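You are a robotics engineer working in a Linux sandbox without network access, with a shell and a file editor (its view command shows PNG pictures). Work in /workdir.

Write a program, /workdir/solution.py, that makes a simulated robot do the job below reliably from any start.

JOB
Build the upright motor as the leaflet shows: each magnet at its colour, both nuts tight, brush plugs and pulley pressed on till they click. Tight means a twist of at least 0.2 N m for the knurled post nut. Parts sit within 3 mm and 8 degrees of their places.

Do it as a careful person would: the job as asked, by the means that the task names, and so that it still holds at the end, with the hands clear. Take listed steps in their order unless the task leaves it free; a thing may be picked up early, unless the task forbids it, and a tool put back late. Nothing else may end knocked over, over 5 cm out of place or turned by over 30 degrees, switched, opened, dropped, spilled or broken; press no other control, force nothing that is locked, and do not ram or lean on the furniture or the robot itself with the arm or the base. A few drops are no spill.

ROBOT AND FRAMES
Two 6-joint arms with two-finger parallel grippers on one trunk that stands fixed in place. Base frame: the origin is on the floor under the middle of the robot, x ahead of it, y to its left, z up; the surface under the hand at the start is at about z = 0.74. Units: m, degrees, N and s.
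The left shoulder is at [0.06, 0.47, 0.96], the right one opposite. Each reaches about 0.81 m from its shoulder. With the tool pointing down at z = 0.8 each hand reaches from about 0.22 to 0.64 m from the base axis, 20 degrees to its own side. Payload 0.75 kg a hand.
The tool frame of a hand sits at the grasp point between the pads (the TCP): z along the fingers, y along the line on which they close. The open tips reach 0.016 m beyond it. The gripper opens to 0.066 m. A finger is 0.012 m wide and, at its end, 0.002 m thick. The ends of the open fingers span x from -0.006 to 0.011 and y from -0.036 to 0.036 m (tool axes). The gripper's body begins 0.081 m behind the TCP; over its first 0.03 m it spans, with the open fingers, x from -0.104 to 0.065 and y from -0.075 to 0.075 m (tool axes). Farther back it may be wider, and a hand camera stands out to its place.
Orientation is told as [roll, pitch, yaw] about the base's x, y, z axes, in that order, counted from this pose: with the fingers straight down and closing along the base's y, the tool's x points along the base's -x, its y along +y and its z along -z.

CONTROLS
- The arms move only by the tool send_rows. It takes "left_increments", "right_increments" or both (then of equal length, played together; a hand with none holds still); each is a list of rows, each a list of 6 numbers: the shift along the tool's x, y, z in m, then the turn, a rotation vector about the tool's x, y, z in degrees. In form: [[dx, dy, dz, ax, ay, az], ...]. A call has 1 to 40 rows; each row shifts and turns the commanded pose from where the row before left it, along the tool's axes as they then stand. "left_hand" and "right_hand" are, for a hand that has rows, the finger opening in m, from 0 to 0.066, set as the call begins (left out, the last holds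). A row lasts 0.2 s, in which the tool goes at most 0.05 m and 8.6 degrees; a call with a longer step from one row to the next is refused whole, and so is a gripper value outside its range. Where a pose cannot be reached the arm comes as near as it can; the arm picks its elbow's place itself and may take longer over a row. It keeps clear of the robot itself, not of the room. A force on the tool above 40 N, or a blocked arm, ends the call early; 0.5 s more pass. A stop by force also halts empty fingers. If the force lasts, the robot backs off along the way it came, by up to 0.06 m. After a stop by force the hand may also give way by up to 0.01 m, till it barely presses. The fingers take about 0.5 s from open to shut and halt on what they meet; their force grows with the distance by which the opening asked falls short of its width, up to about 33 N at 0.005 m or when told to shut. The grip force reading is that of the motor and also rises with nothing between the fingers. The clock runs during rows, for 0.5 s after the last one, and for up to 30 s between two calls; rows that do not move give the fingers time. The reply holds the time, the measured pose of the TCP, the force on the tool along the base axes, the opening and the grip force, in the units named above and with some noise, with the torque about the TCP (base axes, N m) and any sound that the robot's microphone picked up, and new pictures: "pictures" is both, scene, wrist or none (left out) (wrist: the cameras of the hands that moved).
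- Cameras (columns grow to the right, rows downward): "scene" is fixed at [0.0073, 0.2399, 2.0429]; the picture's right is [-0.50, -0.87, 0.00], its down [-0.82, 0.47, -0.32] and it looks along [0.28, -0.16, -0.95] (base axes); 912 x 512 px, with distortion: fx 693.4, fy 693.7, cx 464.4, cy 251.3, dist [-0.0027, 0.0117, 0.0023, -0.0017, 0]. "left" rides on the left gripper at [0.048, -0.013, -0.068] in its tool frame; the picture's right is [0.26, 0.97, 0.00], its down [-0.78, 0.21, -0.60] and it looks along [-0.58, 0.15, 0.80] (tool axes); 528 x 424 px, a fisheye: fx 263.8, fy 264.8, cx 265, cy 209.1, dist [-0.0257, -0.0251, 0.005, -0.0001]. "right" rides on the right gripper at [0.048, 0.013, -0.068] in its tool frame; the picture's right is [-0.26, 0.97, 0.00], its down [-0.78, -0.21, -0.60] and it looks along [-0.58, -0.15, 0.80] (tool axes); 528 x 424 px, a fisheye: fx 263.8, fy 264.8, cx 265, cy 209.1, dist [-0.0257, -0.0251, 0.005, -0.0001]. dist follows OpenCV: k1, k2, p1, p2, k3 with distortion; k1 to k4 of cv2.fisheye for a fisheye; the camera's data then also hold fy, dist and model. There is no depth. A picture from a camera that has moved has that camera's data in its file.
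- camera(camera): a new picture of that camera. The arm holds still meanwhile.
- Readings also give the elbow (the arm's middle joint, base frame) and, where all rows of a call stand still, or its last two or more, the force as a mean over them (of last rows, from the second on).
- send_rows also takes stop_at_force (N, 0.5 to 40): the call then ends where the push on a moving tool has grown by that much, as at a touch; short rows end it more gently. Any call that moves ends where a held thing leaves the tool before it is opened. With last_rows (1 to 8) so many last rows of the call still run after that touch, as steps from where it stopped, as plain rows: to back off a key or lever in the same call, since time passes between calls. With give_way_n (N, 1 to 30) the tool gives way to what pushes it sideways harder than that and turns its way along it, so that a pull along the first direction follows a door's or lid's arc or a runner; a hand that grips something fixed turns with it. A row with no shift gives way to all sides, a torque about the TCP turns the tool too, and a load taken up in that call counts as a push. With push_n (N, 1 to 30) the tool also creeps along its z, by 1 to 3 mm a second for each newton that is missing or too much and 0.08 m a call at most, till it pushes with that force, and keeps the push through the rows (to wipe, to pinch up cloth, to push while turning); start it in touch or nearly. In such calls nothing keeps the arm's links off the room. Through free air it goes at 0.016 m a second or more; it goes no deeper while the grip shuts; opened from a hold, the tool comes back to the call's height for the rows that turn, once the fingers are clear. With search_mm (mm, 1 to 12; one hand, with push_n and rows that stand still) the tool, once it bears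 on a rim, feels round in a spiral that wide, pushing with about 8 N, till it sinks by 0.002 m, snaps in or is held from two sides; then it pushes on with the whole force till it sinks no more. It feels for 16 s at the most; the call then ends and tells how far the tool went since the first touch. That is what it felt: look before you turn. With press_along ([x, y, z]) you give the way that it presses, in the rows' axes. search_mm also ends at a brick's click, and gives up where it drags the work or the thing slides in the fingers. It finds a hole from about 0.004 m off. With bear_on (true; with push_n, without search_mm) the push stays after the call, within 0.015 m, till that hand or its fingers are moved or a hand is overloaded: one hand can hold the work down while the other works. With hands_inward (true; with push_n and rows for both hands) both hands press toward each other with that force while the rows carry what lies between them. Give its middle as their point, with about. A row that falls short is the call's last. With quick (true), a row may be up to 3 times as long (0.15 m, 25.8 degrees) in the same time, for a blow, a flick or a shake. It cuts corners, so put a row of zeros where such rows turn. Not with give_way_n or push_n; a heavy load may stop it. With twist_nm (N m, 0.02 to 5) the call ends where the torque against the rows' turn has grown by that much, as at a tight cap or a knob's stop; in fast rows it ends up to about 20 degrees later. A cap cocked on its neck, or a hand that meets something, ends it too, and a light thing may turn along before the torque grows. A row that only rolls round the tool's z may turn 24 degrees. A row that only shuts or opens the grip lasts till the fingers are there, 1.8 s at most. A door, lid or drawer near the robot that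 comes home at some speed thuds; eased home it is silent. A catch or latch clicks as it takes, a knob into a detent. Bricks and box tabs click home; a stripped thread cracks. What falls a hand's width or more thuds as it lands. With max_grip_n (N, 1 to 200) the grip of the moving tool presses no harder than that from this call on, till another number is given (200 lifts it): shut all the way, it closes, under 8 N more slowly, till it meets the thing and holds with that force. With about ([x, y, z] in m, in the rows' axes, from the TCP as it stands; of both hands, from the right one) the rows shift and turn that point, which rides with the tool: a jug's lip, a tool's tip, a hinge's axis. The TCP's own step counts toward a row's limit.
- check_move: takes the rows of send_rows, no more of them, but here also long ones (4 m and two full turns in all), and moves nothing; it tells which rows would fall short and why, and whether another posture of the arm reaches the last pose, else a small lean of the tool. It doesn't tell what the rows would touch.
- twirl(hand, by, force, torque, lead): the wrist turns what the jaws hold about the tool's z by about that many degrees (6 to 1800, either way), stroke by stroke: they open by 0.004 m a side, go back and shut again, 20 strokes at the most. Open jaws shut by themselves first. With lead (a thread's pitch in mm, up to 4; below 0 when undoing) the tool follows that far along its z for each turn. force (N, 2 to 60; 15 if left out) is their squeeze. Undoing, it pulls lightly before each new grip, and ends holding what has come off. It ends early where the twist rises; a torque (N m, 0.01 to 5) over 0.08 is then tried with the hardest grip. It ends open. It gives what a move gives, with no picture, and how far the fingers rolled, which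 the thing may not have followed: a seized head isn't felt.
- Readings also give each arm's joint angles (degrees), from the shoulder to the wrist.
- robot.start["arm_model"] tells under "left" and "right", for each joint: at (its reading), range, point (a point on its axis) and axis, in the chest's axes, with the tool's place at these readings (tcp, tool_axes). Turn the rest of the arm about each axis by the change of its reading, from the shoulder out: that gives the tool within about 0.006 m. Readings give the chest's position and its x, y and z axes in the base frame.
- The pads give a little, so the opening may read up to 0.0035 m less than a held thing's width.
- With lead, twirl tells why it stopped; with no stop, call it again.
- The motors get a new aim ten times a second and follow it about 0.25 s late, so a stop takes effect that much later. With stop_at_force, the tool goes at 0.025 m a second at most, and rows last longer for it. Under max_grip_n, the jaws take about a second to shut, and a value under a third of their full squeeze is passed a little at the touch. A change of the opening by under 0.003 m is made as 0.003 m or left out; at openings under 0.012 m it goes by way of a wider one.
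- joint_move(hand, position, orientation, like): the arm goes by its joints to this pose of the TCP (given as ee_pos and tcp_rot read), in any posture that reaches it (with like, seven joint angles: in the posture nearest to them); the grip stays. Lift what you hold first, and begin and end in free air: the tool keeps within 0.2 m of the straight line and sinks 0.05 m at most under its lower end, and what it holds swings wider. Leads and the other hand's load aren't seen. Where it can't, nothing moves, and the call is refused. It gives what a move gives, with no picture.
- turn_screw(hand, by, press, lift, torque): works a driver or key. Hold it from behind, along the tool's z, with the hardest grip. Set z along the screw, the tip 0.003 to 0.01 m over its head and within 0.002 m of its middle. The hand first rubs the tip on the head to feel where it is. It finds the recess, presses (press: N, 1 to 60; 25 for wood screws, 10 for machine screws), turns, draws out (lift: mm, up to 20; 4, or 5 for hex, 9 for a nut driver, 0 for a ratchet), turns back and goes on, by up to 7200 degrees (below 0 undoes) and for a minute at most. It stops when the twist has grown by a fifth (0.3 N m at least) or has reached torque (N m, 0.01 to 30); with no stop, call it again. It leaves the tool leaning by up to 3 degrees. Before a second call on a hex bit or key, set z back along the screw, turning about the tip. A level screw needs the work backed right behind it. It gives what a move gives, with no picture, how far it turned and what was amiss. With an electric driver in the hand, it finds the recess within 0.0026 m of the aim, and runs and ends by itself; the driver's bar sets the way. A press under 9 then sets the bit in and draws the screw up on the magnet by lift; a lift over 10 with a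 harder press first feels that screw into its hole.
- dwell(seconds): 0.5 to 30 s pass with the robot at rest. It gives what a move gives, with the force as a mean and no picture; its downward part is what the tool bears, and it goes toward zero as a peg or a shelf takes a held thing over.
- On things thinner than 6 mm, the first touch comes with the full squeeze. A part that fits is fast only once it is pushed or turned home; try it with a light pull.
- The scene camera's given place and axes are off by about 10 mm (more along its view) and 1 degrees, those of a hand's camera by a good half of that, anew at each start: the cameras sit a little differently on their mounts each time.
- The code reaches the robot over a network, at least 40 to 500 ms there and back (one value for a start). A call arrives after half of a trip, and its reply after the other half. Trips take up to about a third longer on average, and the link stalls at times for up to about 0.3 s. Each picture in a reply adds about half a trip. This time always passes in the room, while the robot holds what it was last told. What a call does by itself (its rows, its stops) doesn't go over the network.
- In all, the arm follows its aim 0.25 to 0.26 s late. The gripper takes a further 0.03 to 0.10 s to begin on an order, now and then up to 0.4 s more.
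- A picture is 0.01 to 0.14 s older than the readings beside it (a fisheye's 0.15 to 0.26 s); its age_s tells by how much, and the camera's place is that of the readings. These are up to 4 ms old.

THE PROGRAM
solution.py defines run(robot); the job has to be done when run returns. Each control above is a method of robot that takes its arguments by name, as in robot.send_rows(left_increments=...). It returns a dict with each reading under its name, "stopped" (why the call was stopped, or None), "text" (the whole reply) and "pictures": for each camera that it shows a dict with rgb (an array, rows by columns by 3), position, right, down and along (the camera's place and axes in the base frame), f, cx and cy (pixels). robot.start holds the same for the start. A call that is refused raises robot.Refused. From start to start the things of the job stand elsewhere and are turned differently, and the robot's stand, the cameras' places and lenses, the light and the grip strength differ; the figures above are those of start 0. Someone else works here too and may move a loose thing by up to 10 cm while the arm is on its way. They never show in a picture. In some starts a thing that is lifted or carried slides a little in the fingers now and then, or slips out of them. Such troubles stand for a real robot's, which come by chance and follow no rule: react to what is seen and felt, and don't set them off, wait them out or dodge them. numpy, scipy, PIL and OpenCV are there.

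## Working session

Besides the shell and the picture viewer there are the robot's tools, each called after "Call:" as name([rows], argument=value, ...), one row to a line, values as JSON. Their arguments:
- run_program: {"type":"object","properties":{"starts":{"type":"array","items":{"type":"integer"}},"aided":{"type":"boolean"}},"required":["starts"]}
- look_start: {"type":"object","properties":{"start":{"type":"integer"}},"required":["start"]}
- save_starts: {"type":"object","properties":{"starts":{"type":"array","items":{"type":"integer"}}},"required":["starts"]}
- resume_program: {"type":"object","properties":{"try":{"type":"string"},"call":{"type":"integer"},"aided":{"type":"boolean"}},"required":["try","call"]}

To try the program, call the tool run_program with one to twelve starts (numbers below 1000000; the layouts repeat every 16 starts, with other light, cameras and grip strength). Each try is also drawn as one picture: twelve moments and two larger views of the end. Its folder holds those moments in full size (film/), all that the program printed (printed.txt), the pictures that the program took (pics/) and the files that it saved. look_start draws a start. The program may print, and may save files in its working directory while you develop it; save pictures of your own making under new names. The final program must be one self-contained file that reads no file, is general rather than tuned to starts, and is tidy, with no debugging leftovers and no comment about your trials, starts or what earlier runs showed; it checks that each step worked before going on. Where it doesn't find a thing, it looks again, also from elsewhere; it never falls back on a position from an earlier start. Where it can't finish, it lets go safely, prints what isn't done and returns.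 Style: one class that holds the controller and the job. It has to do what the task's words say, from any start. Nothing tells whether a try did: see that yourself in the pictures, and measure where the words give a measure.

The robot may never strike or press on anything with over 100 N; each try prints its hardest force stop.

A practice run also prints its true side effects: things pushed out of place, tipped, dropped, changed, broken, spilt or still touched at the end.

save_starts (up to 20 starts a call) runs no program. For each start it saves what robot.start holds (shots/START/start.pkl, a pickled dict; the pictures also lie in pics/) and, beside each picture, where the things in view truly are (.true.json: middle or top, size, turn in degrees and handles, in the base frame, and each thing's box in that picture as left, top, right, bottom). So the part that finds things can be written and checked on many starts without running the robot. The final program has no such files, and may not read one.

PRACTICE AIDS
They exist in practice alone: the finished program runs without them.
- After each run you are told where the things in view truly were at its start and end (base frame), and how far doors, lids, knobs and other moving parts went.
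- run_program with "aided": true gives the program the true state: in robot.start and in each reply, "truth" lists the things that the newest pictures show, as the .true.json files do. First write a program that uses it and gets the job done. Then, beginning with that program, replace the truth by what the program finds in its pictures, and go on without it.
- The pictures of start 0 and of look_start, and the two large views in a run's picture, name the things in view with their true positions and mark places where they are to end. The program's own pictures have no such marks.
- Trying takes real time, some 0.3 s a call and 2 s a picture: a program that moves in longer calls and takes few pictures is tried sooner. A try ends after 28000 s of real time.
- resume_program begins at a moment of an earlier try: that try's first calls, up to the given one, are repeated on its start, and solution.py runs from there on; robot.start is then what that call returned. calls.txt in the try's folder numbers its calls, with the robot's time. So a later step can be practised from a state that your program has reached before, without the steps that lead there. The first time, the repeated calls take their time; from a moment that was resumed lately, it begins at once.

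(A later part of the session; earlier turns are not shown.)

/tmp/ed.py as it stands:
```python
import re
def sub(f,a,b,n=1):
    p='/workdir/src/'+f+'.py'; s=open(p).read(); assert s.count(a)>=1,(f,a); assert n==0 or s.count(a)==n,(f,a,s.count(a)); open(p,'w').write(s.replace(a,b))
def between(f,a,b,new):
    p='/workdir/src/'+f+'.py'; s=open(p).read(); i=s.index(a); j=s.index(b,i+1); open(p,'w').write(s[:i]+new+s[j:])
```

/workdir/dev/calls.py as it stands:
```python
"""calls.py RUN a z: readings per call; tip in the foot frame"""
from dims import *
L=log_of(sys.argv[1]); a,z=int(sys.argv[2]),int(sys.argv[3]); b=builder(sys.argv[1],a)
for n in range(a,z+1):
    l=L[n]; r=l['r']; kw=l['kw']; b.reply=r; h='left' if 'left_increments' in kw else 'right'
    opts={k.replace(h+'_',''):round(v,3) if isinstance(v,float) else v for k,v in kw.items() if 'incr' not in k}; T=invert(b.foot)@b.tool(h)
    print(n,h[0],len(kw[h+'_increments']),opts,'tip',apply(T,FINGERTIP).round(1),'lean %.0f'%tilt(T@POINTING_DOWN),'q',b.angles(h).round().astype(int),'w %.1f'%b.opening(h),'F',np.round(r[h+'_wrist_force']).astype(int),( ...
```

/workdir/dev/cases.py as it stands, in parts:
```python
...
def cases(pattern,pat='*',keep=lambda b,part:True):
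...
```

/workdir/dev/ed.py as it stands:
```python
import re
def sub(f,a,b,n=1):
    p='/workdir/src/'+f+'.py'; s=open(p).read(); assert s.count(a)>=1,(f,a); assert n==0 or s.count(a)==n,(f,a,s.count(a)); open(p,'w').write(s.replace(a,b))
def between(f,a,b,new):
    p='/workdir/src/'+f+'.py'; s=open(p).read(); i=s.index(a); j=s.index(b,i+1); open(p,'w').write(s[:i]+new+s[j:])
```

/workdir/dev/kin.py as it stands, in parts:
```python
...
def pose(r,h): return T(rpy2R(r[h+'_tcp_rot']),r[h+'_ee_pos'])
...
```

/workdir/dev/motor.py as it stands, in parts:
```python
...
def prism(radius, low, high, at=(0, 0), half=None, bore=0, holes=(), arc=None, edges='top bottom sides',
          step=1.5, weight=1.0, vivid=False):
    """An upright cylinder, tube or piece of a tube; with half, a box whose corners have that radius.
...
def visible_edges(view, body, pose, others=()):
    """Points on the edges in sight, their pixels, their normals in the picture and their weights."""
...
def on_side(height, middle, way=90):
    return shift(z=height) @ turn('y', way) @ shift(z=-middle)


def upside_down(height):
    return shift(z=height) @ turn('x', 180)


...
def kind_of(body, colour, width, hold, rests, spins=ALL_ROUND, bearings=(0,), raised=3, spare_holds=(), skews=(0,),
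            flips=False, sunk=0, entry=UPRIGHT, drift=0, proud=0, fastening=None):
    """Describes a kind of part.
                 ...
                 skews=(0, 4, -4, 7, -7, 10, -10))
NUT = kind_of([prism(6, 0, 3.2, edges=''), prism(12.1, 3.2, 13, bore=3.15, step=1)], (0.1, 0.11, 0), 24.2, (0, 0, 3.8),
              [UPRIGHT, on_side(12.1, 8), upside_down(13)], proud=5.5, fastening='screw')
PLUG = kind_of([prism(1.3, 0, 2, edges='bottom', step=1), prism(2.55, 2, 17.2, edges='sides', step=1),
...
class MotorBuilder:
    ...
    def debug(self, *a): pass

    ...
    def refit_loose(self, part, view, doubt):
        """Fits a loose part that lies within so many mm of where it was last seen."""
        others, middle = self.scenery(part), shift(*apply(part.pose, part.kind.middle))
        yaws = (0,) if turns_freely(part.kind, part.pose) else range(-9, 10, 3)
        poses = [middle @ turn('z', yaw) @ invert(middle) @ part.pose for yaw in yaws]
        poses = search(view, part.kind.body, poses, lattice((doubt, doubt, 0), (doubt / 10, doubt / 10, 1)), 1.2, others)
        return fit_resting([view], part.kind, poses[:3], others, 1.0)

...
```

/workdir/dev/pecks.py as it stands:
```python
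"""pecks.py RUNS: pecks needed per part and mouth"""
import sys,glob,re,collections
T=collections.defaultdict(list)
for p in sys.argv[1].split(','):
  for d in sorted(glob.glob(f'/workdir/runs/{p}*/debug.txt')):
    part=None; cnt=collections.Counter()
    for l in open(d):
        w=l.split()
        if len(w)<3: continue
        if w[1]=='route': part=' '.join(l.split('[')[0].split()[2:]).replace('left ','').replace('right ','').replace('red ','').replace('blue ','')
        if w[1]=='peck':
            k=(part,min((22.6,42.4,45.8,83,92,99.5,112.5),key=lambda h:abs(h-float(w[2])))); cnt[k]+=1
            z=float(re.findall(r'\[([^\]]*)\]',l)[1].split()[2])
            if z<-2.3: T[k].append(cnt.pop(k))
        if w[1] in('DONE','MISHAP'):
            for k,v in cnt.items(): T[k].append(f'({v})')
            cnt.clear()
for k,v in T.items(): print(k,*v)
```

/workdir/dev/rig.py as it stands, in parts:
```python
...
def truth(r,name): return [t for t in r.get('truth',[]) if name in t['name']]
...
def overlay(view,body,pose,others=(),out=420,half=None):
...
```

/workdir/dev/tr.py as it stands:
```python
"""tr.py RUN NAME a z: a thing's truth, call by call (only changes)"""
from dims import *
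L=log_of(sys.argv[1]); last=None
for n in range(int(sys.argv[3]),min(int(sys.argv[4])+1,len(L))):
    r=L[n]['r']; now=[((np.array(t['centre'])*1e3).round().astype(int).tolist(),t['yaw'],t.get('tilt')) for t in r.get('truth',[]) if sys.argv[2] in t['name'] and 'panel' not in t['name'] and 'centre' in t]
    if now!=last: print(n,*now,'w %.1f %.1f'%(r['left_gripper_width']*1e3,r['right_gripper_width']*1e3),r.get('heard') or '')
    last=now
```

```bash
cd /workdir && W=150 dev/g 040_start96 135 250 | grep -v 'neighbour' | head -130
```

```text
135 rest sup 0.75 n 314 armature [0.45 -0.1 -0.03 -0. 0. -0.]
136 at grasp [-0.19 1.57 -0.3 -0.23 -0.02 0.03] 0.34 -39.82 61.9 [-0.6, 0.1, 3.4]
137 shut 35.0 32.6 [0.8, 0.0, 4.6]
139 held sup 0.82 n 329 [-0.63 -0.33 0. 0.3 0.01 -0.81] loose [-0.68 -0.42 0.49] slide 0.0 False
144 held sup 0.84 n 325 [3.41 0.1 3.06 -0.27 -0.01 0.71] loose [3.39 0.02 3.2] slide -4.58 False
144 foot sup 0.80 n 293 [0.59 1.73 -0.78 -0. 0.03 0.11]
149 held sup 0.84 n 325 [0.01 0. -0. -0. -0. 0.01] loose [-0. -0.05 -0.02] slide 0.0 False
149 foot sup 0.82 n 288 [-0.43 0.01 0.26 -0. 0.01 0.05]
150 dry [-0.16 0.07 5.34]
151 peck 42.62 [0. 0.] [0.26 -0.03 -4.59] [1.8, 2.2, 1.5] 35.0
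152 lower 26.22 [0.4 0.15 -1.47] [1.5, 3.1, -0.3]
153 dry [1.02 0.2 0.41]
154 peck 23.22 [0. 0.] [0.28 0.28 0.15] [-0.6, -1.4, 7.1] 35.0
155 peck 23.22 [-0.3 -0.9] [0.24 0.02 0.13] [0.9, 0.5, 8.4] 35.0
156 peck 23.22 [-0.3 -0.9] [0.37 -0.04 0.04] [1.3, 2.4, 7.3] 35.0
157 peck 23.22 [-0.3 -1.2] [-0.02 -0.65 0.04] [1.7, 1.7, 7.3] 35.0
158 peck 23.22 [0.3 1.5] [-0.37 -0.2 0.06] [-0.8, -2.2, 6.1] 35.0
162 held sup 0.82 n 326 [1.6 0.3 0. 0.13 -4.97 -0.17] loose [1.53 -0.08 1.79] slide -0.0 True
162 foot sup 0.83 n 286 [-0.01 -0.48 -0.11 -0.01 -0.01 -0.04]
165 held sup 0.83 n 326 [-0.03 -0.01 -0. -0.09 0.09 -0.09] loose [-0.09 -0.34 0.6] slide 0.0 True
165 foot sup 0.80 n 308 [0.08 0.37 0.03 0. 0.02 0.02]
166 dry [-0.34 -0.03 5.64]
167 peck 42.53 [0. 0.] [0.04 0.38 -4.59] [2.3, 2.6, 0.5] 35.0
168 lower 26.13 [0.27 0.23 0.7] [1.2, 2.5, 0.4]
169 dry [-0.15 0.02 2.1]
170 peck 23.13 [0. 0.] [0.49 2.23 1.59] [1.5, 2.2, 7.1] 35.0
171 peck 23.13 [0. 0.] [0.39 0.88 1.42] [4.0, 5.6, 9.5] 35.0
172 peck 23.13 [-0.3 -0.9] [-0.5 -0.74 1.23] [1.0, 1.1, 6.8] 35.0
173 peck 23.13 [0.9 -0.3] [0.77 0.54 1.06] [0.4, 1.5, 8.9] 35.0
174 peck 23.13 [0. -1.8] [-0.03 -0.62 1.08] [4.3, 5.5, 9.7] 35.0
175 peck 23.13 [-0.9 0.9] [-0.03 0.57 0.99] [2.9, 4.1, 8.1] 35.0
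178 held sup 0.84 n 325 [-0.47 -0.1 0. 0.03 -2.75 -0.08] loose [-0.52 -0.37 -0.07] slide 0.0 True
178 foot sup 0.81 n 308 [-0.01 -0.09 -0.07 -0.01 0.01 0.01]
183 unsettled [1.93 0.33 4.97 -0.26 0.13 0.3]
184 held sup 0.84 n 326 [0.04 -0. -0. 0.02 2.04 -0.15] loose [-0.02 -0.26 -0.08] slide 0.0 True
184 foot sup 0.83 n 310 [0.17 0.17 0.09 -0. -0.01 0.06]
189 unsettled [-0.11 0.8 0.31 -0. 0.03 -0.23]
190 held sup 0.85 n 327 [-0.01 0. -0. -0.04 1.19 -0.09] loose [-0.06 -0.25 -0.09] slide 0.0 True
190 foot sup 0.84 n 305 [-0.06 -0.11 0.08 0.01 0.01 -0.09]
191 dry [0.06 0.43 8.56]
192 peck 42.63 [0. 0.] [0.9 0.56 -0.28] [2.2, 3.6, -0.5] 35.0
193 peck 42.63 [-0.6 -1.5] [1.3 0.21 -0.41] [5.0, 10.2, 3.0] 35.0
194 peck 42.63 [-0.9 -1.8] [-0.49 -1.48 3.27] [1.3, 2.3, 0.1] 35.0
195 peck 42.63 [-0.3 2.4] [0.07 0.97 0.06] [3.0, 6.4, 1.9] 35.0
200 held sup 0.88 n 328 [0.07 -0.03 0. -0.4 4.44 -0.35] loose [0.01 -0.26 -0.17] slide 0.0 True
200 foot sup 0.83 n 297 [-0.16 -0.05 -0.12 -0. -0.01 0.08]
203 held sup 0.84 n 328 [-0. 0.02 0. -0.05 -0.15 -0.02] loose [-0.05 -0.19 -0.18] slide 0.0 True
203 foot sup 0.84 n 288 [0.34 0.1 -0.04 0.01 -0.01 -0.04]
204 dry [0.52 0.14 8.16]
205 peck 42.47 [0. 0.] [2.08 1.23 2.11] [2.0, 3.0, 1.2] 35.0
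206 peck 42.47 [-0.6 -0.9] [0.4 -0.68 3.66] [1.6, 1.9, 0.8] 35.0
207 peck 42.47 [-0.6 1.8] [-0.25 0.35 0.42] [-1.5, -2.2, -0.3] 35.0
208 peck 42.47 [-1.2 -2.7] [-1. -1.55 -0.27] [0.9, 1.2, 0.0] 35.0
208 MISHAP the armature does not go in
211 held sup 0.83 n 327 [-0.02 -0.02 0. 0.01 -2.11 -0.19] loose [-0.08 -0.3 0.29] slide 0.0 True
214 set down [-0.56 -0.85 0.87 -0.02 -0.32 -0.11]
216 route armature [('r', 0.5), ('r', 2.2)] 20.0 19.99 36
219 rest sup 0.88 n 177 armature [0.19 0.65 -0.69 0. 0. 0.]
222 rest sup 0.85 n 203 armature [0.28 -0.16 -1.06 0. -0. -0.]
223 at grasp [-0.64 0.89 -0.43 0.13 -0.26 0.11] 0.19 -39.82 61.9 [1.2, 0.3, 1.6]
224 shut 35.2 33.1 [3.0, 1.5, 4.7]
226 held sup 0.66 n 242 [-0.13 -0.4 0. 0.42 -0.01 -0.16] loose [-0.13 -0.46 0.3] slide -0.0 False
230 held sup 0.78 n 238 [0.07 0.06 0. 1.05 0. -0.38] loose [0.07 0.05 -0.1] slide 0.0 False
230 foot sup 0.79 n 263 [-0.82 -0.12 -0. 0.02 -0. 0.05]
233 held sup 0.78 n 239 [0.05 -0.12 0. 0.26 0. -0.09] loose [0.05 -0.09 -0.24] slide 0.0 False
233 foot sup 0.81 n 272 [-0.09 -0.09 0.04 -0. -0.01 -0.06]
234 dry [-1.26 0.79 5.67]
235 peck 42.5 [0. 0.] [-0.52 1.09 -2.96] [1.2, 1.1, 0.2] 35.2
236 lower 26.1 [-0.75 -0.02 2.04] [1.1, 1.3, 0.6]
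237 dry [-0.58 -0.43 4.42]
238 peck 23.1 [0. 0.] [0.48 1.51 -0.53] [-0.9, -0.4, 4.7] 35.2
239 peck 23.1 [0. 0.] [1.05 -0.24 -0.07] [-1.6, -0.7, 6.8] 35.2
240 peck 23.1 [-0.3 0.] [0.95 -0.34 -0.17] [-0.6, -1.2, 7.9] 35.2
241 peck 23.1 [-0.3 0.] [0.88 -0.14 -0.15] [-0.4, -0.7, 8.9] 35.2
242 peck 23.1 [-0.6 0.] [0.29 -0.52 -0.52] [-2.0, -2.0, 8.0] 35.2
245 held sup 0.79 n 274 [0.45 0.03 0. -0.86 5.87 0.47] loose [0.46 0.15 -0.59] slide 0.0 True
245 foot sup 0.85 n 226 [0.11 0.25 -0.13 0. 0.01 0.]
249 held sup 0.76 n 273 [-0.07 0.03 0. -0.24 0.12 0.15] loose [-0.05 0.15 -0.3] slide 0.0 True
249 foot sup 0.82 n 250 [-0.15 0.11 0.23 0. 0. -0.01]
250 dry [0.37 0.83 7.33]
```

```bash
cd /workdir && W=170 dev/g 040_start96 285 325 | grep -v neighbour; ./py dev/tr.py 040_start96 'bearing bridge' 285 325;  echo; W=170 dev/g 040_start99 420 470 | grep -v neighbour | head -30; ./py dev/calls.py 040_start99 426 437; ./py dev/tr.py 040_start99 'plug' 420 440
```

```text
287 foot sup 0.81 n 307 [-0.11 0.16 0.19 -0.01 0.02 -0.08]
287 placed sup 0.90 n 90 [-0.18 0.01 0.29 1.86 -2.73 -0.]
287 DONE collar t=842 [('white thr', [400, 60, 810], -112.0, 0), ('motor foo', [400, 60, 786], -90.0, 0)]
287 route bridge [('l', 0.3), ('l', 0.1)] 5.0 5.03 28
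292 rest sup 0.93 n 281 bridge [0.31 -0.35 2.22 -0. 0. -0.01]
294 rest sup 0.94 n 275 bridge [-0.72 -0.22 2.3 0. 0. -0.03]
297 unsettled [-0.43 0.38 -1.69 -0.35 -0.08 0.38]
297 at grasp [-0.41 0.26 -1.69 -0.35 -0.08 0.38] 1.72 -0.3 54.1 [-6.8, 3.2, 8.1]
298 shut 27.4 32.8 [2.2, -0.8, 11.5]
300 held sup 0.90 n 249 [-0.2 0.51 -0. -0.12 0.02 0.13] loose [-0.16 0.17 -2.23] slide 0.0 False
301 stopped  9 (left hand): the held thing left the tool
302 MISHAP the bridge is not between the fingers any more
311 spotted sup 0.81 n 818 bridge 0.8 [168.1 200.34 4.56] 0.0
311 route bridge [('l', 0.3), ('l', 0.2)] 5.0 4.97 28
313 rest sup 0.90 n 226 bridge [0.13 0.12 1.06 0. 0. -0.17]
316 rest sup 0.93 n 283 bridge [-0.2 -0.02 1.07 0. 0. -0.01]
318 at grasp [-0.5 0.57 -0.68 -0.05 -0.05 0.01] 0.63 -1.33 53.8 [-4.3, 3.1, 5.6]
319 shut 27.4 32.6 [-6.7, 3.3, 5.3]
321 held sup 0.89 n 253 [-0.14 0.2 0. -0.1 0.02 0.03] loose [-0.13 0.07 -0.88] slide 0.0 False
285 ([582, 254, 744], -86.0, 0) w 62.3 41.0 
299 ([573, 257, 750], -86.0, 2) w 27.4 41.0 
300 ([574, 257, 751], -86.0, 2) w 27.4 41.0 
301 ([569, 261, 744], -79.0, 0) w 0.0 41.0 
319 ([570, 261, 744], -79.0, 0) w 27.4 41.0 
320 ([566, 263, 757], -79.0, 1) w 27.4 41.0 
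322 ([403, 64, 864], -90.0, 1) w 27.4 41.0 
323 ([402, 62, 877], -90.0, 1) w 27.4 41.0 
324 ([401, 62, 875], -90.0, 1) w 27.4 41.0 
325 ([400, 62, 873], -90.0, 0) w 27.4 41.0 

423 foot sup 0.84 n 213 [0.81 -0.1 0.13 0.01 -0. 0.12]
423 placed sup 0.78 n 145 [0.08 -0.05 1.12 -0.31 -0.51 0.]
423 DONE right nut t=1136 [('knurled p', [448, 105, 829], 132.0, 0), ('knurled p', [443, 13, 829], -10.0, 0), ('motor foo', [445, 59, 786], -93.0, 0)]
423 route left plug [('r', 2.5), ('r', 2.1), ('r', 2.9), ('r', 4.2)] 21.48 20.0 5.1
428 rest sup 0.84 n 112 left plug [0.5 -0.42 0.77 0.19 0.03 -0.]
430 rest sup 0.75 n 101 left plug [0.45 -0.17 0.6 -0.4 -0.06 0.]
433 unsettled [-1.9 -0.56 0.5 0.36 -0.39 -0.53]
433 at grasp [-1.79 -0.43 0.48 0.36 -0.39 -0.53] 0.22 0.97 13.0 [-2.0, -1.3, 5.1]
434 felt 0.22 [-4.1, -4.2, 8.0]
435 shut 11.5 33.0 [-2.2, -1.9, 6.6]
436 MISHAP the left plug was not gripped well
445 spotted sup 0.85 n 283 left plug 0.82 [74.1 -106.42 5.97] 90.0
445 route left plug [('r', 4.5), ('r', 1.7), ('r', 2.9), ('r', 4.2)] 21.48 20.0 5.1
447 rest sup 0.87 n 116 left plug [-0.37 -0.04 0.63 0.04 0.01 0.]
450 rest sup 0.83 n 101 left plug [-0.24 0.26 -0.4 0.2 0.03 0.]
452 at grasp [0.35 0.44 -0.35 -0.29 0.36 -0.15] 0.51 0.62 9.8 [-5.3, -3.8, 5.6]
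453 felt 0.51 [-6.4, -5.5, 7.7]
454 shut 3.6 32.6 [-5.0, -3.9, 4.8]
456 held sup 0.82 n 75 [1.49 0.08 -0. 0. -0. 0.05] loose [1.54 0.03 0.37] slide -0.0 False
459 held sup 0.80 n 75 [-0.03 0.01 0. -0. -0. -0.04] loose [0.01 -0.04 0.14] slide -0.0 False
461 set down [-0.23 1.58 2.85 0.12 0.53 -0.17]
463 route left plug [('r', 2.9), ('r', 4.2)] 40.0 50.0 13
467 rest sup 0.82 n 123 left plug [0.09 0.69 -0.82 -0.16 -0. 0.]
469 rest sup 0.78 n 102 left plug [0.23 0.29 0.21 0.19 -0. -0.]
426 r 40 {'hand': 0.066} tip [  70.  -140.4  155.8] lean 20 q [ 41  37  65  -1  59 -14] w 66.0 F [-7 -6 -2]  
427 r 11 {'hand': 0.066} tip [  69.7 -104.3   56.7] lean 22 q [ 43  48  64  -1  46 -15] w 66.0 F [1 0 2]  
428 r 1 {'pictures': 'wrist'} tip [  69.6 -104.4   56.4] lean 22 q [ 43  48  64  -1  46 -15] w 66.0 F [ 1 -1  1]  
429 r 6 {'hand': 0.013} tip [  68.5 -107.2   22.2] lean 22 q [ 43  51  66  -2  42 -16] w 13.0 F [1 0 2]  
430 r 1 {'pictures': 'wrist'} tip [  68.7 -107.6   21.9] lean 22 q [ 43  51  66  -2  42 -16] w 13.0 F [0 0 2]  
431 r 6 {} tip [  66.8 -108.6    3.4] lean 21 q [ 43  53  66  -2  41 -16] w 13.0 F [-8 -7  5]  
432 r 9 {'give_way_n': 30} tip [  68.4 -107.3    3.4] lean 21 q [ 43  53  65  -1  41 -17] w 13.0 F [-7 -8  8]  
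433 r 9 {'give_way_n': 30} tip [  72.6 -107.1    3.4] lean 22 q [ 43  54  65  -2  40 -16] w 13.0 F [-2 -1  5]  
434 r 2 {} tip [  72.8 -107.     3.4] lean 22 q [ 43  54  65  -2  40 -16] w 13.0 F [-4 -4  8]  
435 r 4 {'max_grip_n': 200, 'hand': 0.0} tip [  73.1 -105.9    3.6] lean 22 q [ 43  54  65  -2  40 -16] w 11.5 F [-2 -2  7]  
436 r 4 {'hand': 0.013} tip [  74.7 -106.9    3.8] lean 22 q [ 43  54  65  -2  40 -16] w 13.2 F [-6 -5  5]  
437 r 10 {} tip [  71.7 -107.4  122.9] lean 20 q [ 43  44  58  -1  58 -16] w 13.2 F [ 1  1 -2]  
420 ([512, -50, 746], 151.0, 90) ([470, -67, 746], -77.0, 90) w 23.8 66.0 
432 ([512, -50, 746], 150.0, 90) ([470, -67, 746], -77.0, 90) w 35.8 13.0 
433 ([513, -50, 746], 152.0, 90) ([470, -67, 746], -77.0, 90) w 35.8 13.0 
435 ([513, -49, 746], 152.0, 90) ([470, -67, 746], -77.0, 90) w 35.8 11.5 
436 ([516, -51, 746], 164.0, 90) ([470, -67, 746], -77.0, 90) w 35.8 13.2 
437 ([514, -52, 746], 164.0, 90) ([470, -67, 746], -77.0, 90) w 35.8 13.2 
```

```bash
cd /workdir && ./py dev/pecks.py 035,038,039,040 | cut -c1-220; W=150 dev/g 040_start96 250 272 | grep -v 'neighbour'; ./py dev/tr.py 040_start96 'armature' 143 270 | awk '{print $1,$2,$3,$4,$5,$6}' | tr '\n' ';' | cut -c1-3500
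```

```text
('ring', 22.6) 1 1 1 1 1 1 1 1 1 1 1 1 1 1 1 2 1 1 1 1 2 1
('magnet', 45.8) 1 1 1 1 1 1 1 1 1 1 1 1 1 1 1 1 1 1 1 1 1 1 1 1 1 1 1 1 1 1 1 1 1 1 1 1 1 1 1 1
('armature', 42.4) 1 1 1 1 1 1 1 1 1 1 1 1 1 2 1 2 1 1 1 1 1 1 1 1 1 1 1 1 1 (8) 1 1 1
('armature', 22.6) 2 7 6 2 1 3 1 3 1 2 7 2 7 1 1 1 12 1 6 2 (11) 8 2
('collar', 112.5) 1 6 1 1 1 1 1 1 1 1 1 1 1 1 1 1 1 1
('collar', 99.5) 1 1 1 1 1 1 1 1 1 1 1 1 1 1 1 1 1 1
('bridge', 112.5) 1 1 1 1 1 1 1 1 1 1 1 1 1 1 1 5 1 1 1 1 1 1 1 2 1 1
('bridge', 99.5) 1 (17) 4 1 1 1 2 1 1 2 1 1 6 1 17 2 1 1
('bridge', 92) 1 1 1 1 1 1 1 1 1 1 2 1 1 1 1 1 1
('nut', 92) 1 1 1 1 1 1 1 1 1 1 1 1 1 1 1 1 1 1 1 1 1 1 1 1 1 1 17 2 2 1 3 1 1 1 1
('plug', 83) 4 12 1 1 1 2 1 1 1 2 1 (22) 2 1 1 1 1 1 2 3 1 1 1 1 1 1 1 2 1 3 1
('pulley', 112.5) 15 2 1 1 13 3 (23) 2 1 1 1 17 1 1 3 2
250 dry [0.37 0.83 7.33]
251 peck 42.6 [0. 0.] [0.31 0.37 -5.89] [1.4, 1.5, 0.2] 35.2
252 lower 26.2 [0.26 -0.1 -0.59] [1.4, 2.1, 1.2]
253 dry [0.05 0.05 2.53]
254 peck 23.2 [0. 0.] [0.73 0.92 -0.09] [1.4, 0.4, 7.4] 35.2
255 peck 23.2 [-0.3 -0.3] [-0.06 1.06 -0.14] [1.7, 3.7, 8.3] 35.2
256 peck 23.2 [0. -0.9] [-0.53 -2.35 -6.07] [0.5, 0.1, 1.1] 35.2
257 lower 11.7 [0.05 -0.04 2.44] [-0.2, 0.3, 4.2]
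260 foot sup 0.81 n 325 [-0.14 0.04 0.1 0. -0.01 0.04]
260 placed sup 0.71 n 259 [0.3 0.35 -0.32 0.52 -0.46 -0.]
260 DONE armature t=768 [('copper ar', [400, 60, 804], -90.0, 0), ('motor foo', [400, 60, 786], -90.0, 0)]
260 route collar [('r', 0.9), ('r', 2.9)] 20.0 20.02 15
264 rest sup 0.92 n 103 collar [-0.29 -0.19 0.31 -0. -0. 0.]
266 rest sup 0.78 n 107 collar [-0.13 -0.11 0.54 -0. -0. 0.]
268 at grasp [-1.38 0.6 -0.53 -0.41 -0.18 0.09] 0.97 0.27 41.0 [-1.3, -0.8, 6.4]
269 shut 12.9 33.6 [-2.7, -4.0, 8.4]
271 held sup 0.80 n 67 [-0.73 -0.16 0. -0.03 0. 0.05] loose [-0.78 -0.36 1.01] slide 0.0 False
143 ([399, 58, 840], 48.0, 1);145 ([400, 60, 841], 48.0, 1);146 ([401, 59, 840], 48.0, 1);147 ([400, 59, 839], 48.0, 1);148 ([400, 60, 838], 48.0, 1);150 ([400, 60, 837], 48.0, 1);151 ([400, 60, 827], 48.0, 1);152 ([400, 60, 814], 48.0, 1);153 ([400, 60, 813], 48.0, 5);154 ([400, 60, 813], 48.0, 6);155 ([400, 59, 813], 48.0, 6);156 ([400, 60, 813], 48.0, 6);157 ([400, 59, 813], 48.0, 7);158 ([399, 59, 813], 48.0, 7);159 ([403, 61, 849], 47.0, 5);160 ([401, 59, 839], 48.0, 5);161 ([399, 60, 840], 48.0, 5);162 ([399, 60, 839], 48.0, 5);163 ([402, 62, 842], 49.0, 2);164 ([401, 61, 837], 48.0, 1);165 ([400, 60, 837], 48.0, 1);166 ([400, 61, 837], 48.0, 1);167 ([400, 61, 826], 48.0, 1);168 ([401, 61, 815], 48.0, 1);169 ([400, 61, 813], 48.0, 2);170 ([401, 62, 813], 48.0, 1);171 ([401, 61, 813], 48.0, 3);172 ([400, 60, 813], 48.0, 5);173 ([401, 61, 813], 48.0, 3);174 ([400, 60, 813], 48.0, 5);175 ([400, 61, 813], 48.0, 4);176 ([402, 62, 849], 47.0, 3);177 ([400, 61, 844], 48.0, 3);178 ([399, 61, 844], 48.0, 3);179 ([401, 59, 833], 48.0, 1);180 ([402, 60, 838], 48.0, 1);181 ([402, 59, 837], 47.0, 1);182 ([402, 61, 841], 48.0, 1);183 ([400, 59, 832], 48.0, 2);185 ([399, 59, 832],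 48.0, 2);186 ([398, 59, 832], 48.0, 2);187 ([399, 62, 836], 48.0, 1);188 ([400, 62, 840], 48.0, 1);189 ([400, 61, 837], 48.0, 1);191 ([401, 61, 840], 48.0, 1);192 ([401, 62, 831], 48.0, 0);193 ([401, 61, 831], 47.0, 5);194 ([400, 60, 835], 47.0, 5);195 ([400, 62, 831], 47.0, 4);196 ([401, 62, 847], 47.0, 4);197 ([400, 60, 840], 47.0, 4);198 ([400, 60, 839], 48.0, 4);199 ([400, 61, 841], 48.0, 4);201 ([400, 60, 836], 47.0, 0);202 ([401, 60, 837], 47.0, 0);204 ([401, 61, 839], 47.0, 0);205 ([402, 61, 833], 47.0, 1);206 ([401, 60, 835], 47.0, 0);207 ([400, 61, 832], 47.0, 0);208 ([400, 59, 831], 47.0, 2);209 ([399, -151, 910], 62.0, 2);210 ([401, -150, 814], 62.0, 2);211 ([401, -150, 813], 62.0, 2);212 ([402, -156, 796], 62.0, 1);213 ([402, -154, 796], 61.0, 1);214 ([401, -154, 789], 62.0, 0);224 ([400, -153, 789], 62.0, 2);225 ([394, -158, 803], 62.0, 3);227 ([403, 57, 916], -88.0, 2);228 ([404, 60, 851], -89.0, 1);229 ([402, 61, 845], -88.0, 1);231 ([400, 61, 836], -88.0, 0);232 ([400, 61, 839], -88.0, 0);233 ([400, 61, 838], -88.0, 0);234 ([399, 61, 838], -88.0, 0);235 ([400, 62, 829], -88.0, 0);236 ([400, 60, 818], -88.0, 0);237 ([400, 60, 817], -88.0, 1);238 ([401, 62, 813], -89.0, 0);239 ([401, 60, 813], -89.0, 5);240 ([401, 59, 813], -89.0, 5);242 ([400, 59, 813], -89.0, 6);243 ([402, 59, 853], -89.0, 6);244 ([401, 60, 847], -89.0, 6);245 ([401, 59, 846], -89.0, 6);246 ([402, 60, 840], -89.0, 1);247 ([400, 60, 837], -89.0, 0);248 ([400, 61, 839], -89.0, 0);249 ([400, 61, 838], -89.0, 0);250 ([400, 62, 840], -89.0, 0);251 ([400, 61, 827], -89.0, 0);252 ([400, 61, 816], -89.0, 1);253 ([399, 61, 816], -89.0, 2);254 ([400, 61, 813], -89.0, 3);255 ([399, 61, 813], -89.0, 3);256 ([399, 59, 807], -90.0, 3);257 ([399, 59, 804], -90.0, 2);258 ([400, 60, 804], -90.0, 0);
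```

```bash
cd /workdir && ./py - <<'E'
import glob,re,collections
T=collections.defaultdict(list)
for d in sorted(glob.glob('/workdir/runs/03[3-9]*/debug.txt')+glob.glob('/workdir/runs/040*/debug.txt')):
    for l in open(d):
        m=re.match(r'(\d+) spotted sup (\S+) n (\S+) (.*?) (-?[\d.]+) \[(.*)\] (\S+)',l)
        if m: T[m[4].split()[-1]].append((float(m[5]),float(m[7]),d.split('/')[-2][:3]+'_'+d.split('start')[1].split('/')[0],m[1]))
for k,v in T.items():
    v.sort(); print(k,len(v),'median',v[len(v)//2][0],'low:',' '.join(f'{a}({t:.0f},{r}@{n})' for a,t,r,n in v[:9]))
E
cat dev/cases.py dev/respot.py; sed -n 1,241p src/c_vision.py | grep -n "def \|\"\"\"" | head -70
```

```text
ring 50 median 0.77 low: 0.7(0,036_29@46) 0.71(0,037_29@47) 0.71(0,037_45@46) 0.72(0,034_27@46) 0.72(0,035_56@48) 0.72(0,037_13@46) 0.72(0,038_26@47) 0.73(0,033_13@46) 0.73(0,033_27@46)
block 74 median 0.7 low: 0.6(0,033_8@333) 0.62(0,033_27@248) 0.63(0,033_27@305) 0.63(0,033_8@380) 0.63(0,038_60@48) 0.65(0,036_12@48) 0.65(0,037_44@48) 0.66(0,033_16@291) 0.66(0,033_8@239)
armature 78 median 0.77 low: 0.63(0,035_48@46) 0.65(0,038_23@48) 0.7(0,033_16@291) 0.7(0,033_18@46) 0.7(0,036_29@46) 0.7(0,038_31@46) 0.71(0,035_56@48) 0.71(0,036_12@48) 0.72(0,033_13@316)
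bridge 78 median 0.85 low: 0.72(0,037_13@85) 0.73(0,033_16@385) 0.76(0,034_13@46) 0.76(0,039_0@248) 0.77(0,034_17@47) 0.78(0,033_13@316) 0.79(0,033_13@46) 0.79(0,033_16@338) 0.79(0,033_16@46)
pulley 75 median 0.75 low: 0.57(0,033_13@316) 0.57(0,040_99@562) 0.59(0,036_45@46) 0.62(0,037_13@46) 0.64(0,033_13@46) 0.64(0,034_3@47) 0.64(0,036_13@46) 0.64(0,040_101@46) 0.65(0,039_3@47)
magnet 216 median 0.61 low: -0.37(0,033_8@286) -0.34(90,033_16@291) -0.31(0,039_0@389) -0.23(0,039_0@248) -0.19(0,039_6@278) -0.18(0,039_6@449) -0.15(0,033_27@107) -0.14(0,039_5@188) -0.13(0,033_16@197)
nut 155 median 0.81 low: 0.28(0,040_105@315) 0.35(180,040_105@315) 0.51(0,040_105@361) 0.52(0,040_103@390) 0.63(0,038_23@341) 0.65(0,039_5@188) 0.67(0,036_12@48) 0.69(0,033_18@46) 0.69(0,035_48@46)
plug 154 median 0.82 low: 0.59(90,033_18@46) 0.65(90,038_23@465) 0.69(0,038_46@48) 0.69(90,039_5@282) 0.7(90,039_0@389) 0.72(90,038_23@479) 0.72(90,038_23@48) 0.75(90,034_17@47) 0.75(90,038_23@48)
collar 74 median 0.84 low: 0.72(0,038_46@48) 0.76(0,035_56@48) 0.77(0,033_16@291) 0.77(0,037_13@46) 0.77(0,039_6@392) 0.77(0,040_103@48) 0.78(0,033_27@154) 0.79(0,035_48@46) 0.79(0,036_45@46)
"""iterate over recorded measurement cases with the current code"""
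from dims import *
import fnmatch
def runs(pat='*'): return [d.split('/')[-2] for p in pat.split(',') for d in sorted(glob.glob(f'/workdir/runs/{p}*/cases'))]
def cases(pattern,pat='*',keep=lambda b,part:True):
    for run in runs(pat):
        files=sorted(glob.glob(f'{rundir(run)}/cases/*.pkl')); sel=[f for f in files if fnmatch.fnmatch(os.path.basename(f)[5:-4],pattern)]
        if not sel or not os.path.exists(rundir(run)+'/log.pkl'): continue
        L=log_of(run); b=blank(); restore(b,b.robot,files[0])
        ft=[t for l in L[:50] for t in l['r'].get('truth',[]) if 'foot' in t['name']]
        C=b.foot@invert(true_pose(ft[-1])) if ft else None; sight0=len(b.sightings)
        for f in sel:
            restore(b,b.robot,f); n=b.robot.base; name=os.path.basename(f)[:-4].split('_')[-1].replace('-',' ')
            for p in b.parts.values(): p.mouths=([s[3] for s in STEPS if s[0]==p.name]+[None])[0]; p.seat=([s[2] for s in STEPS if s[0]==p.name]+[None])[0]
            r=L[n]['r']; hand=[h for h in r['pictures'] if h!='scene'][0]
            part=b.parts.get(name) or b.arms[hand].held
            if not keep(b,part): continue
            v=view_at(b,L,n); b.debug=lambda *a:None
            if b.arms[hand].held and 'refit_held' not in f: v.obstacles.append((b.arms[hand].held.kind.body,b.carried(hand)))
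            t=None
            if part is not None and C is not None and b.surveys==1:
                key={'ring':'yoke ring'}.get(part.name,part.name.replace('left ','').replace('right ',''))
                at=apply(b.carried(hand) if b.arms[hand].held is part else part.pose,part.kind.middle)
                ts=[dict(t,at=apply(C,np.array(t['centre'])*1e3),yaw=t['yaw']+heading(C[:2,0])) for t in r.get('truth',[]) if key in t['name'] and 'centre' in t and 'panel' not in t['name']]
                t=min(ts,key=lambda t:length(t['at']-at),default=None)
            yield Record(run=run,n=n,b=b,view=v,hand=hand,part=part,truth=t,C=C,reply=r)
        del L
from dims import *
import time
run=sys.argv[1]; L=log_of(run); ims=[]
for n in map(int,sys.argv[2:]):
    b=builder(run,n); v=view_at(b,L,n); body,others=b.motor(); t=time.time()
    riders=[(r,invert(b.foot)@p) for r,p in others if length(p[:2,3]-b.foot[:2,3])<50]
    f=spot_motor(v,body,b.table,riders); print(n,len(riders),round(f.support,2),round(f.seen),f.pose[:3,3],heading(f.pose[:2,0]),[(t['centre'],t['yaw']) for t in L[n]['r'].get('truth',[]) if 'foot' in t['name']],round(time.time()-t,1))
    ims.append(overlay(v,body,f.pose,out=380))
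sheet(ims)
6:def make_view(picture):
7:    """A hand camera's picture, with its pose and the (body, pose) pairs that stand in front of it."""
12:def project(view, points):
21:def in_picture(view, pixels, margin=4):
28:def in_sight(view, points, others=(), pad=0.4):
36:def colours_at(view, pixels):
42:def visible_edges(view, body, pose, others=()):
43:    """Points on the edges in sight, their pixels, their normals in the picture and their weights."""
55:def hue_first(colours):
59:def nearest_edges(view, pixels, normals, reach, vivid=False):
60:    """Distance along each normal to the best edge in the picture, and that edge's strength."""
75:def edge_maps(view, blur, vivid):
76:    """Edge strength in eight directions, blurred by so many pixels."""
87:def search(view, body, poses, shifts, blur, others=(), samples=100):
88:    """Each of the poses under the shift that matches the picture best, the best match first."""
104:def fit(views, body, pose, spread, others=(), frame=None, prior=None, reaches=(4, 3, 2, 2)):
105:    """Fits a body's edges to the pictures. Spread is how far it may lie from the prior, along and about the frame.
108:    """
139:def best_fit(views, body, poses, spread, others=(), **options):
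144:def table_map(view, corner, size, cell, height):
145:    """The picture laid onto a level plane: log colours by cell, and which cells are in sight."""
153:def edge_plan(views, corner, size, height):
154:    """The pictures' edges laid onto a level plane and averaged, as complex numbers with twice their direction."""
166:def match_on_plan(plan_at, body, pose):
167:    """How well a body's edges, seen from above, match the plans when it is shifted to each of their cells."""
180:def tint(view, body, pose, others=()):
181:    """A body's colour against the table around it, in logs; None where too little of it is in sight."""
193:def foot_pattern(yaw, cell):
194:    """The foot from above, in log colours against the table."""
206:def spot_motor(view, body, table, riders):
207:    """Finds the motor anywhere on the table, in a picture whose pose may be some degrees off. Riders hide bits of it."""
228:def fit_motor(view, body, pose, doubt, others):
229:    """Fits the motor from a pose that is off by about so many mm."""
234:def locate_camera(picture, nominal, opening):
235:    """The camera's true pose on the tool, from where the fingers appear in its picture."""
```

```bash
cd /workdir && cat > /tmp/t1.py <<'E'
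from cases import *
out=[]
for c in cases('confirm_*nut','035,038,040'):
    b,p,v=c.b,c.part,c.view
    f=b.refit_loose(p,v,12); keep=p.pose; p.pose=f.pose@upside_down(13); g=b.refit_loose(p,v,4); p.pose=keep
    out.append((c.truth.get('tilt') if c.truth else None,f.support,g.support,f.seen,g.seen,f.pose[2,3]-b.table,g.pose[2,3]-13-b.table,c.run,c.n))
for o in sorted(out,key=lambda o:o[1]-o[2])[:24]: print(o[0],np.round(o[1:7],2),*o[7:])
print(len(out))
E
time ./py /tmp/t1.py
```

```text
None [  0.65   0.79 142.66 124.3   -3.12  -2.04] 040_start105 486
None [  0.8    0.92 133.08 114.9   -3.22  -2.88] 040_start105 502
None [  0.82   0.92 133.7  115.57  -4.49  -3.32] 040_start105 483
180 [  0.82   0.92 142.21 124.03  -2.51  -1.02] 040_start103 392
180 [  0.81   0.89 148.54 130.29  -3.49  -1.5 ] 040_start103 396
0 [  0.02   0.09 139.67 121.76  -0.02   0.07] 040_start101 249
None [  0.8    0.86 141.37 123.11  -4.01  -2.4 ] 040_start105 504
None [  0.97   0.98 120.77 102.76  -1.03   0.96] 040_start105 365
0 [  0.97   0.98 121.75 104.74  -0.36   1.42] 038_start23 343
0 [  0.85   0.85 139.54 121.45  -0.14   1.96] 035_start56 240
0 [  0.95   0.94 137.48 119.39  -0.37   1.45] 038_start26 314
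0 [  0.95   0.94 137.08 119.01  -0.47   1.91] 035_start52 320
0 [  0.95   0.95 134.53 117.45  -0.16   1.87] 040_start103 299
0 [  0.94   0.93 142.6  124.5    0.09   2.36] 038_start77 357
0 [  0.95   0.95 138.31 120.23  -0.45   1.92] 038_start26 337
0 [  0.96   0.95 136.87 118.81   0.05   2.5 ] 038_start31 233
0 [  0.94   0.92 135.01 116.93  -0.57   1.54] 040_start105 256
0 [  0.94   0.92 139.56 121.47  -0.49   1.76] 035_start54 223
0 [  0.94   0.92 139.24 121.15   0.01   2.49] 035_start52 234
0 [  0.8    0.79 150.64 132.43  -0.31   1.35] 038_start26 224
0 [  0.95   0.94 135.62 117.53  -0.11   1.66] 038_start23 236
0 [  0.86   0.85 146.97 128.83  -0.33   2.26] 040_start100 269
0 [  0.94   0.93 139.86 121.75  -0.54   1.5 ] 040_start100 267
0 [  0.93   0.91 136.66 119.58  -0.49   1.58] 040_start100 355
81
real	0m9.315s
user	0m7.922s
sys	0m1.287s
```

```bash
cd /workdir && cat > /tmp/t2.py <<'E'
from cases import *
ims=[]
for c in cases('confirm_*nut','040_start103,040_start105'):
    if (c.run,c.n) not in (('040_start105',486),('040_start105',502),('040_start103',396),('040_start103',319)): continue
    b,p,v=c.b,c.part,c.view
    f=b.refit_loose(p,v,12); keep=p.pose; p.pose=f.pose@upside_down(13); g=b.refit_loose(p,v,4); p.pose=keep
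    a=overlay(v,NUT.body,g.pose if c.n!=319 else f.pose,out=380,half=42); ims.append(a)
    _,uv,_,_=visible_edges(v,NUT.body,g.pose if c.n!=319 else f.pose); cc=(uv.min(0)+uv.max(0))/2; s=380/2/42
    ims.append((255*(cv2.warpAffine(v.lens['rgb'][:,:,::-1],np.array([[-s,0,190+s*cc[0]],[0,-s,190+s*cc[1]]]),(380,380),flags=cv2.INTER_CUBIC)/255.)**.75).astype(np.uint8))
cv2.imwrite('v/a.png',np.vstack([np.hstack(ims[:4]),np.hstack(ims[4:8])]))
E
./py /tmp/t2.py; sed -n 1,120p src/b_shapes.py
```

```text
# ------------------------------------------------------------------ shapes
# A body is a list of solids. Edges are rows of point, tangent and weight.

def arc_edge(at, radius, z, step, start=0, end=360):
    count = max(int(np.radians(end - start) * round(radius) / step), 3 if end - start < 360 else 14)
    a = np.radians(start + (end - start) * (np.arange(count) + 0.5) / count)
    return np.c_[at[0] + radius * np.cos(a), at[1] + radius * np.sin(a), z + 0 * a, -np.sin(a), np.cos(a), 0 * a]


def line_edge(a, b, step):
    a, way = np.array(a, float), np.subtract(b, a)
    count = max(int(round(length(way)) / step), 1)
    return np.c_[a + np.outer((np.arange(count) + 0.5) / count, way), np.tile(way / (length(way) + 1e-9), (count, 1))]


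def polar(radius, angle):
    return radius * np.array([np.cos(np.radians(angle)), np.sin(np.radians(angle))])


def prism(radius, low, high, at=(0, 0), half=None, bore=0, holes=(), arc=None, edges='top bottom sides',
          step=1.5, weight=1.0, vivid=False):
    """An upright cylinder, tube or piece of a tube; with half, a box whose corners have that radius.

    A vivid one is made out by its hue rather than by light and shade.
    """
    at = np.array(at, float)
    core = np.zeros(2) if half is None else np.subtract(half, radius)
    start, end = arc or (0, 360)
    if half is None:
        corners = [(at, start, end)]
    else:
        corners = [(at + core * np.sign(polar(1, a + 45)), a, a + 90) for a in (0, 90, 180, 270)]

    def rim(z, with_holes):
        parts = [arc_edge(centre, radius, z, step, a, b) for centre, a, b in corners if radius > 1]
        if half is not None:
            parts += [line_edge([*(corners[i - 1][0] + polar(radius, a)), z], [*(centre + polar(radius, a)), z], step)
                      for i, (centre, a, _) in enumerate(corners)]
        if bore and (with_holes or bore > 10):
            parts.append(arc_edge(at, bore, z, step, start, end))
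        parts += [line_edge([*(at + polar(bore, a)), z], [*(at + polar(radius, a)), z], step) for a in arc or ()]
        return parts + [arc_edge((x, y), r, z, 1.2) for x, y, r in holes if with_holes]

    lines = [np.zeros((0, 6))]
    lines += rim(high, True) if 'top' in edges else []
    lines += rim(low, 'hole' in edges) if 'bottom' in edges else []
    if 'sides' in edges:
        lines += [line_edge([*(at + polar(r, a)), low], [*(at + polar(r, a)), high], step)
                  for a in arc or () for r in (bore, radius)]
    lines = np.vstack(lines)
    skin = np.vstack(rim(0, False))[::max(round(2.5 / step), 1), :3]
    skin = np.vstack([skin + [0, 0, z] for z in np.linspace(low, high, int((high - low) / 4) + 2)])
    solid = Record(planes=None, radius=radius, low=low, high=high, at=at, core=core, bore=bore, holes=holes, arc=arc,
                   corners=corners if 'sides' in edges else [], step=step, weight=weight, vivid=vivid,
                   lines=np.c_[lines, np.full(len(lines), weight)])
    lid = lattice(core + radius, (5, 5))
    lid = lid[within(solid, lid, 0)] + at
    solid.skin = np.vstack([skin, np.c_[lid, np.full(len(lid), high)]])
    return solid


def convex(vertices, lines=()):
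    lines = np.vstack([np.zeros((0, 6)), *lines])
    return Record(planes=np.unique(ConvexHull(vertices).equations.round(6), axis=0), skin=np.array(vertices, float),
                  corners=[], vivid=False, lines=np.c_[lines, np.ones(len(lines))])


def placed(solid, pose):
    """A whole prism at a pose that is turned about z by right angles only."""
    def flat(x, y):
        return apply(pose, [x, y, 0])[:2]

    yaw, lines = heading(pose[:2, 0]), solid.lines
    return Record(**vars(solid) | dict(
        at=flat(*solid.at), core=np.abs(pose[:2, :2] @ solid.core), low=solid.low + pose[2, 3], high=solid.high + pose[2, 3],
        holes=[(*flat(x, y), r) for x, y, r in solid.holes], corners=[(flat(*at), a + yaw, b + yaw) for at, a, b in solid.corners],
        skin=apply(pose, solid.skin), lines=np.c_[apply(pose, lines[:, :3]), lines[:, 3:6] @ pose[:3, :3].T, lines[:, 6]]))


def within(solid, points, pad):
    """Which points, given from a prism's axis, lie in its cross-section."""
    inside = length(np.maximum(np.abs(points) - solid.core, 0)) < solid.radius + pad
    if solid.bore:
        inside &= length(points) > solid.bore - pad
    for x, y, r in solid.holes:
        inside &= length(points + solid.at - (x, y)) > r - pad
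    if solid.arc:
        off = wrap(np.degrees(np.arctan2(points[..., 1], points[..., 0])) - sum(solid.arc) / 2)
        inside &= np.abs(off) < (solid.arc[1] - solid.arc[0]) / 2 + np.degrees(pad / solid.radius)
    return inside


def outline(body, eye):
    """A body's edges, with the outlines that its round sides have from the eye."""
    found = []
    for solid in body:
        found.append(solid.lines)
        for centre, start, end in solid.corners:
            way = eye[:2] - centre
            if length(way) > 1.05 * solid.radius:
                for side in (1, -1):
                    angle = heading(way) + side * np.degrees(np.arccos(solid.radius / length(way)))
                    if (angle - start) % 360 <= end - start:
                        point = centre + polar(solid.radius, angle)
                        line = line_edge([*point, solid.low], [*point, solid.high], solid.step)
                        found.append(np.c_[line, np.full(len(line), solid.weight)])
    return np.vstack(found)


def hidden(body, points, eye, pad=-0.15):
    """Which points have a solid of the body between them and the eye."""
    result = np.zeros(len(points), bool)
    way = eye - points
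    rise, run = np.where(np.abs(way[:, 2]) < 1e-6, 1e-6, way[:, 2]), length(way[:, :2]) ** 2 + 1e-9
    for solid in body:
        if solid.planes is not None:
            rate = way @ solid.planes[:, :3].T
            t = (pad - points @ solid.planes[:, :3].T - solid.planes[:, 3]) / np.where(np.abs(rate) < 1e-9, 1e-9, rate)
            result |= np.where(rate < 0, t, 0).max(1).clip(0) < np.where(rate >= 0, t, 1).min(1).clip(None, 1)
        elif solid.high - solid.low > 0.35:
```

View /workdir/v/a.png

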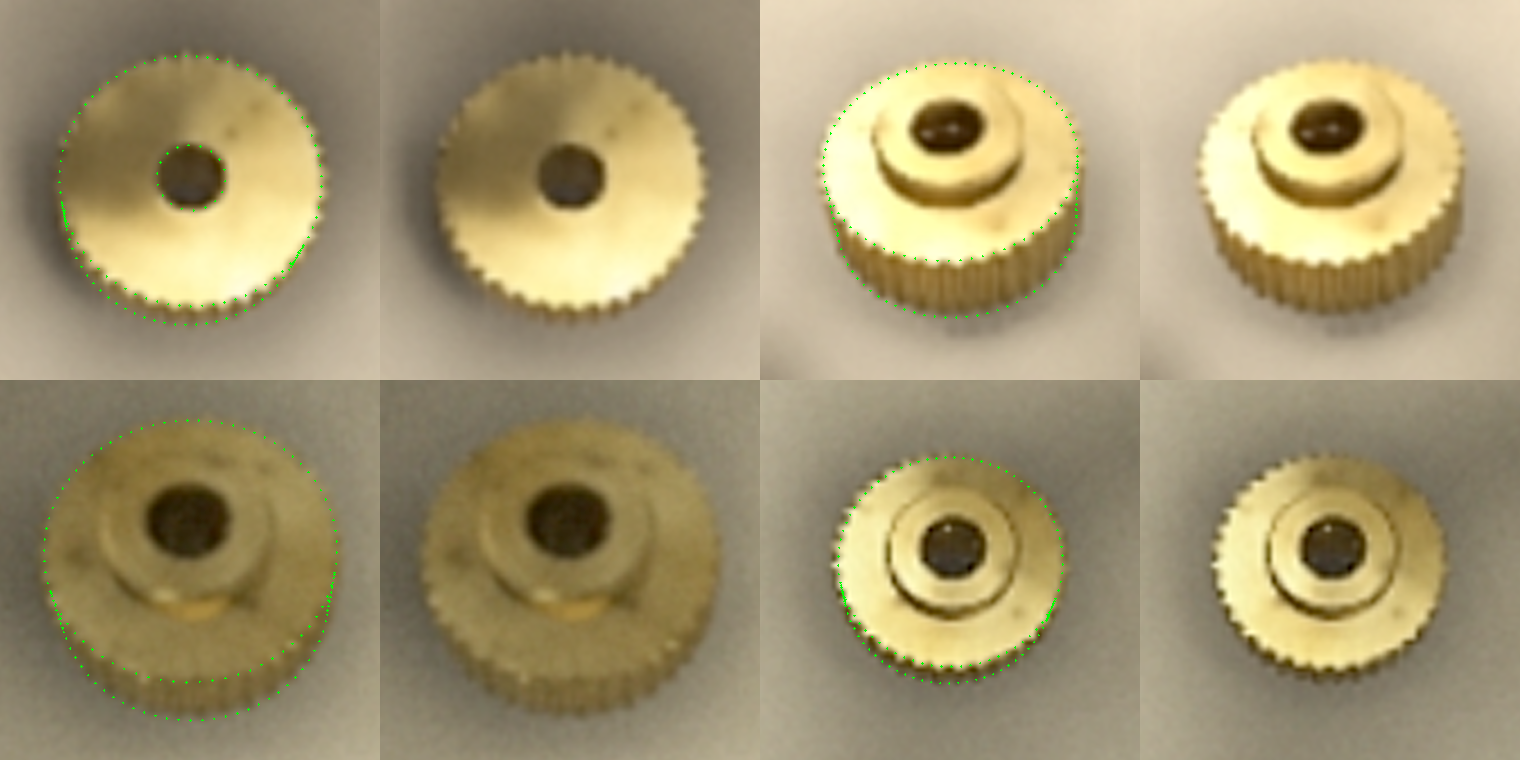

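```bash
cd /workdir && ./py - <<'E'
from ed import *
sub('d_parts',"NUT = kind_of([prism(6, 0, 3.2, edges=''), prism(12.1, 3.2, 13, bore=3.15, step=1)], (0.1, 0.11, 0), 24.2, (0, 0, 3.8),\n              [UPRIGHT, on_side(12.1, 8), upside_down(13)], proud=5.5, fastening='screw')",
"NUT = kind_of([prism(6.2, 0, 3.2, bore=3.15, edges='bottom hole', step=1), prism(12.1, 3.2, 13, bore=3.15, step=1)],\n              (0.1, 0.11, 0), 24.2, (0, 0, 3.8), [UPRIGHT, on_side(12.1, 8), upside_down(13)], proud=5.5, fastening='screw')")
E
./build; ./py /tmp/t1.py | head -14; ./py /tmp/t2.py
```

```text
None [  0.64   0.73 144.68 181.33  -3.1   -2.04] 040_start105 486
180 [  0.82   0.91 142.21 179.04  -2.51  -0.97] 040_start103 392
None [  0.79   0.88 139.7  176.58  -4.51  -3.2 ] 040_start105 483
None [  0.79   0.85 139.08 175.92  -3.29  -2.58] 040_start105 502
0 [  0.02   0.02 143.65 179.29  -0.02   0.06] 040_start101 249
180 [  0.81   0.8  148.54 185.32  -3.49  -1.4 ] 040_start103 396
None [  0.78   0.77 145.38 182.15  -3.91  -2.26] 040_start105 504
0 [  0.86   0.74 137.17 174.08   0.33   1.74] 040_start103 317
None [  0.94   0.81 129.77 166.74  -1.02   0.91] 040_start105 365
0 [  0.86   0.71 136.59 173.51  -1.28  -0.16] 035_start48 367
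0 [  0.79   0.61 138.05 174.96  -0.01   1.43] 038_start23 325
0 [  0.89   0.71 145.06 181.96  -0.09   2.63] 035_start52 322
0 [  0.82   0.63 137.43 174.37  -0.56   1.33] 035_start56 328
0 [  0.89   0.7  138.33 175.25  -0.92   1.09] 040_start96 346
```

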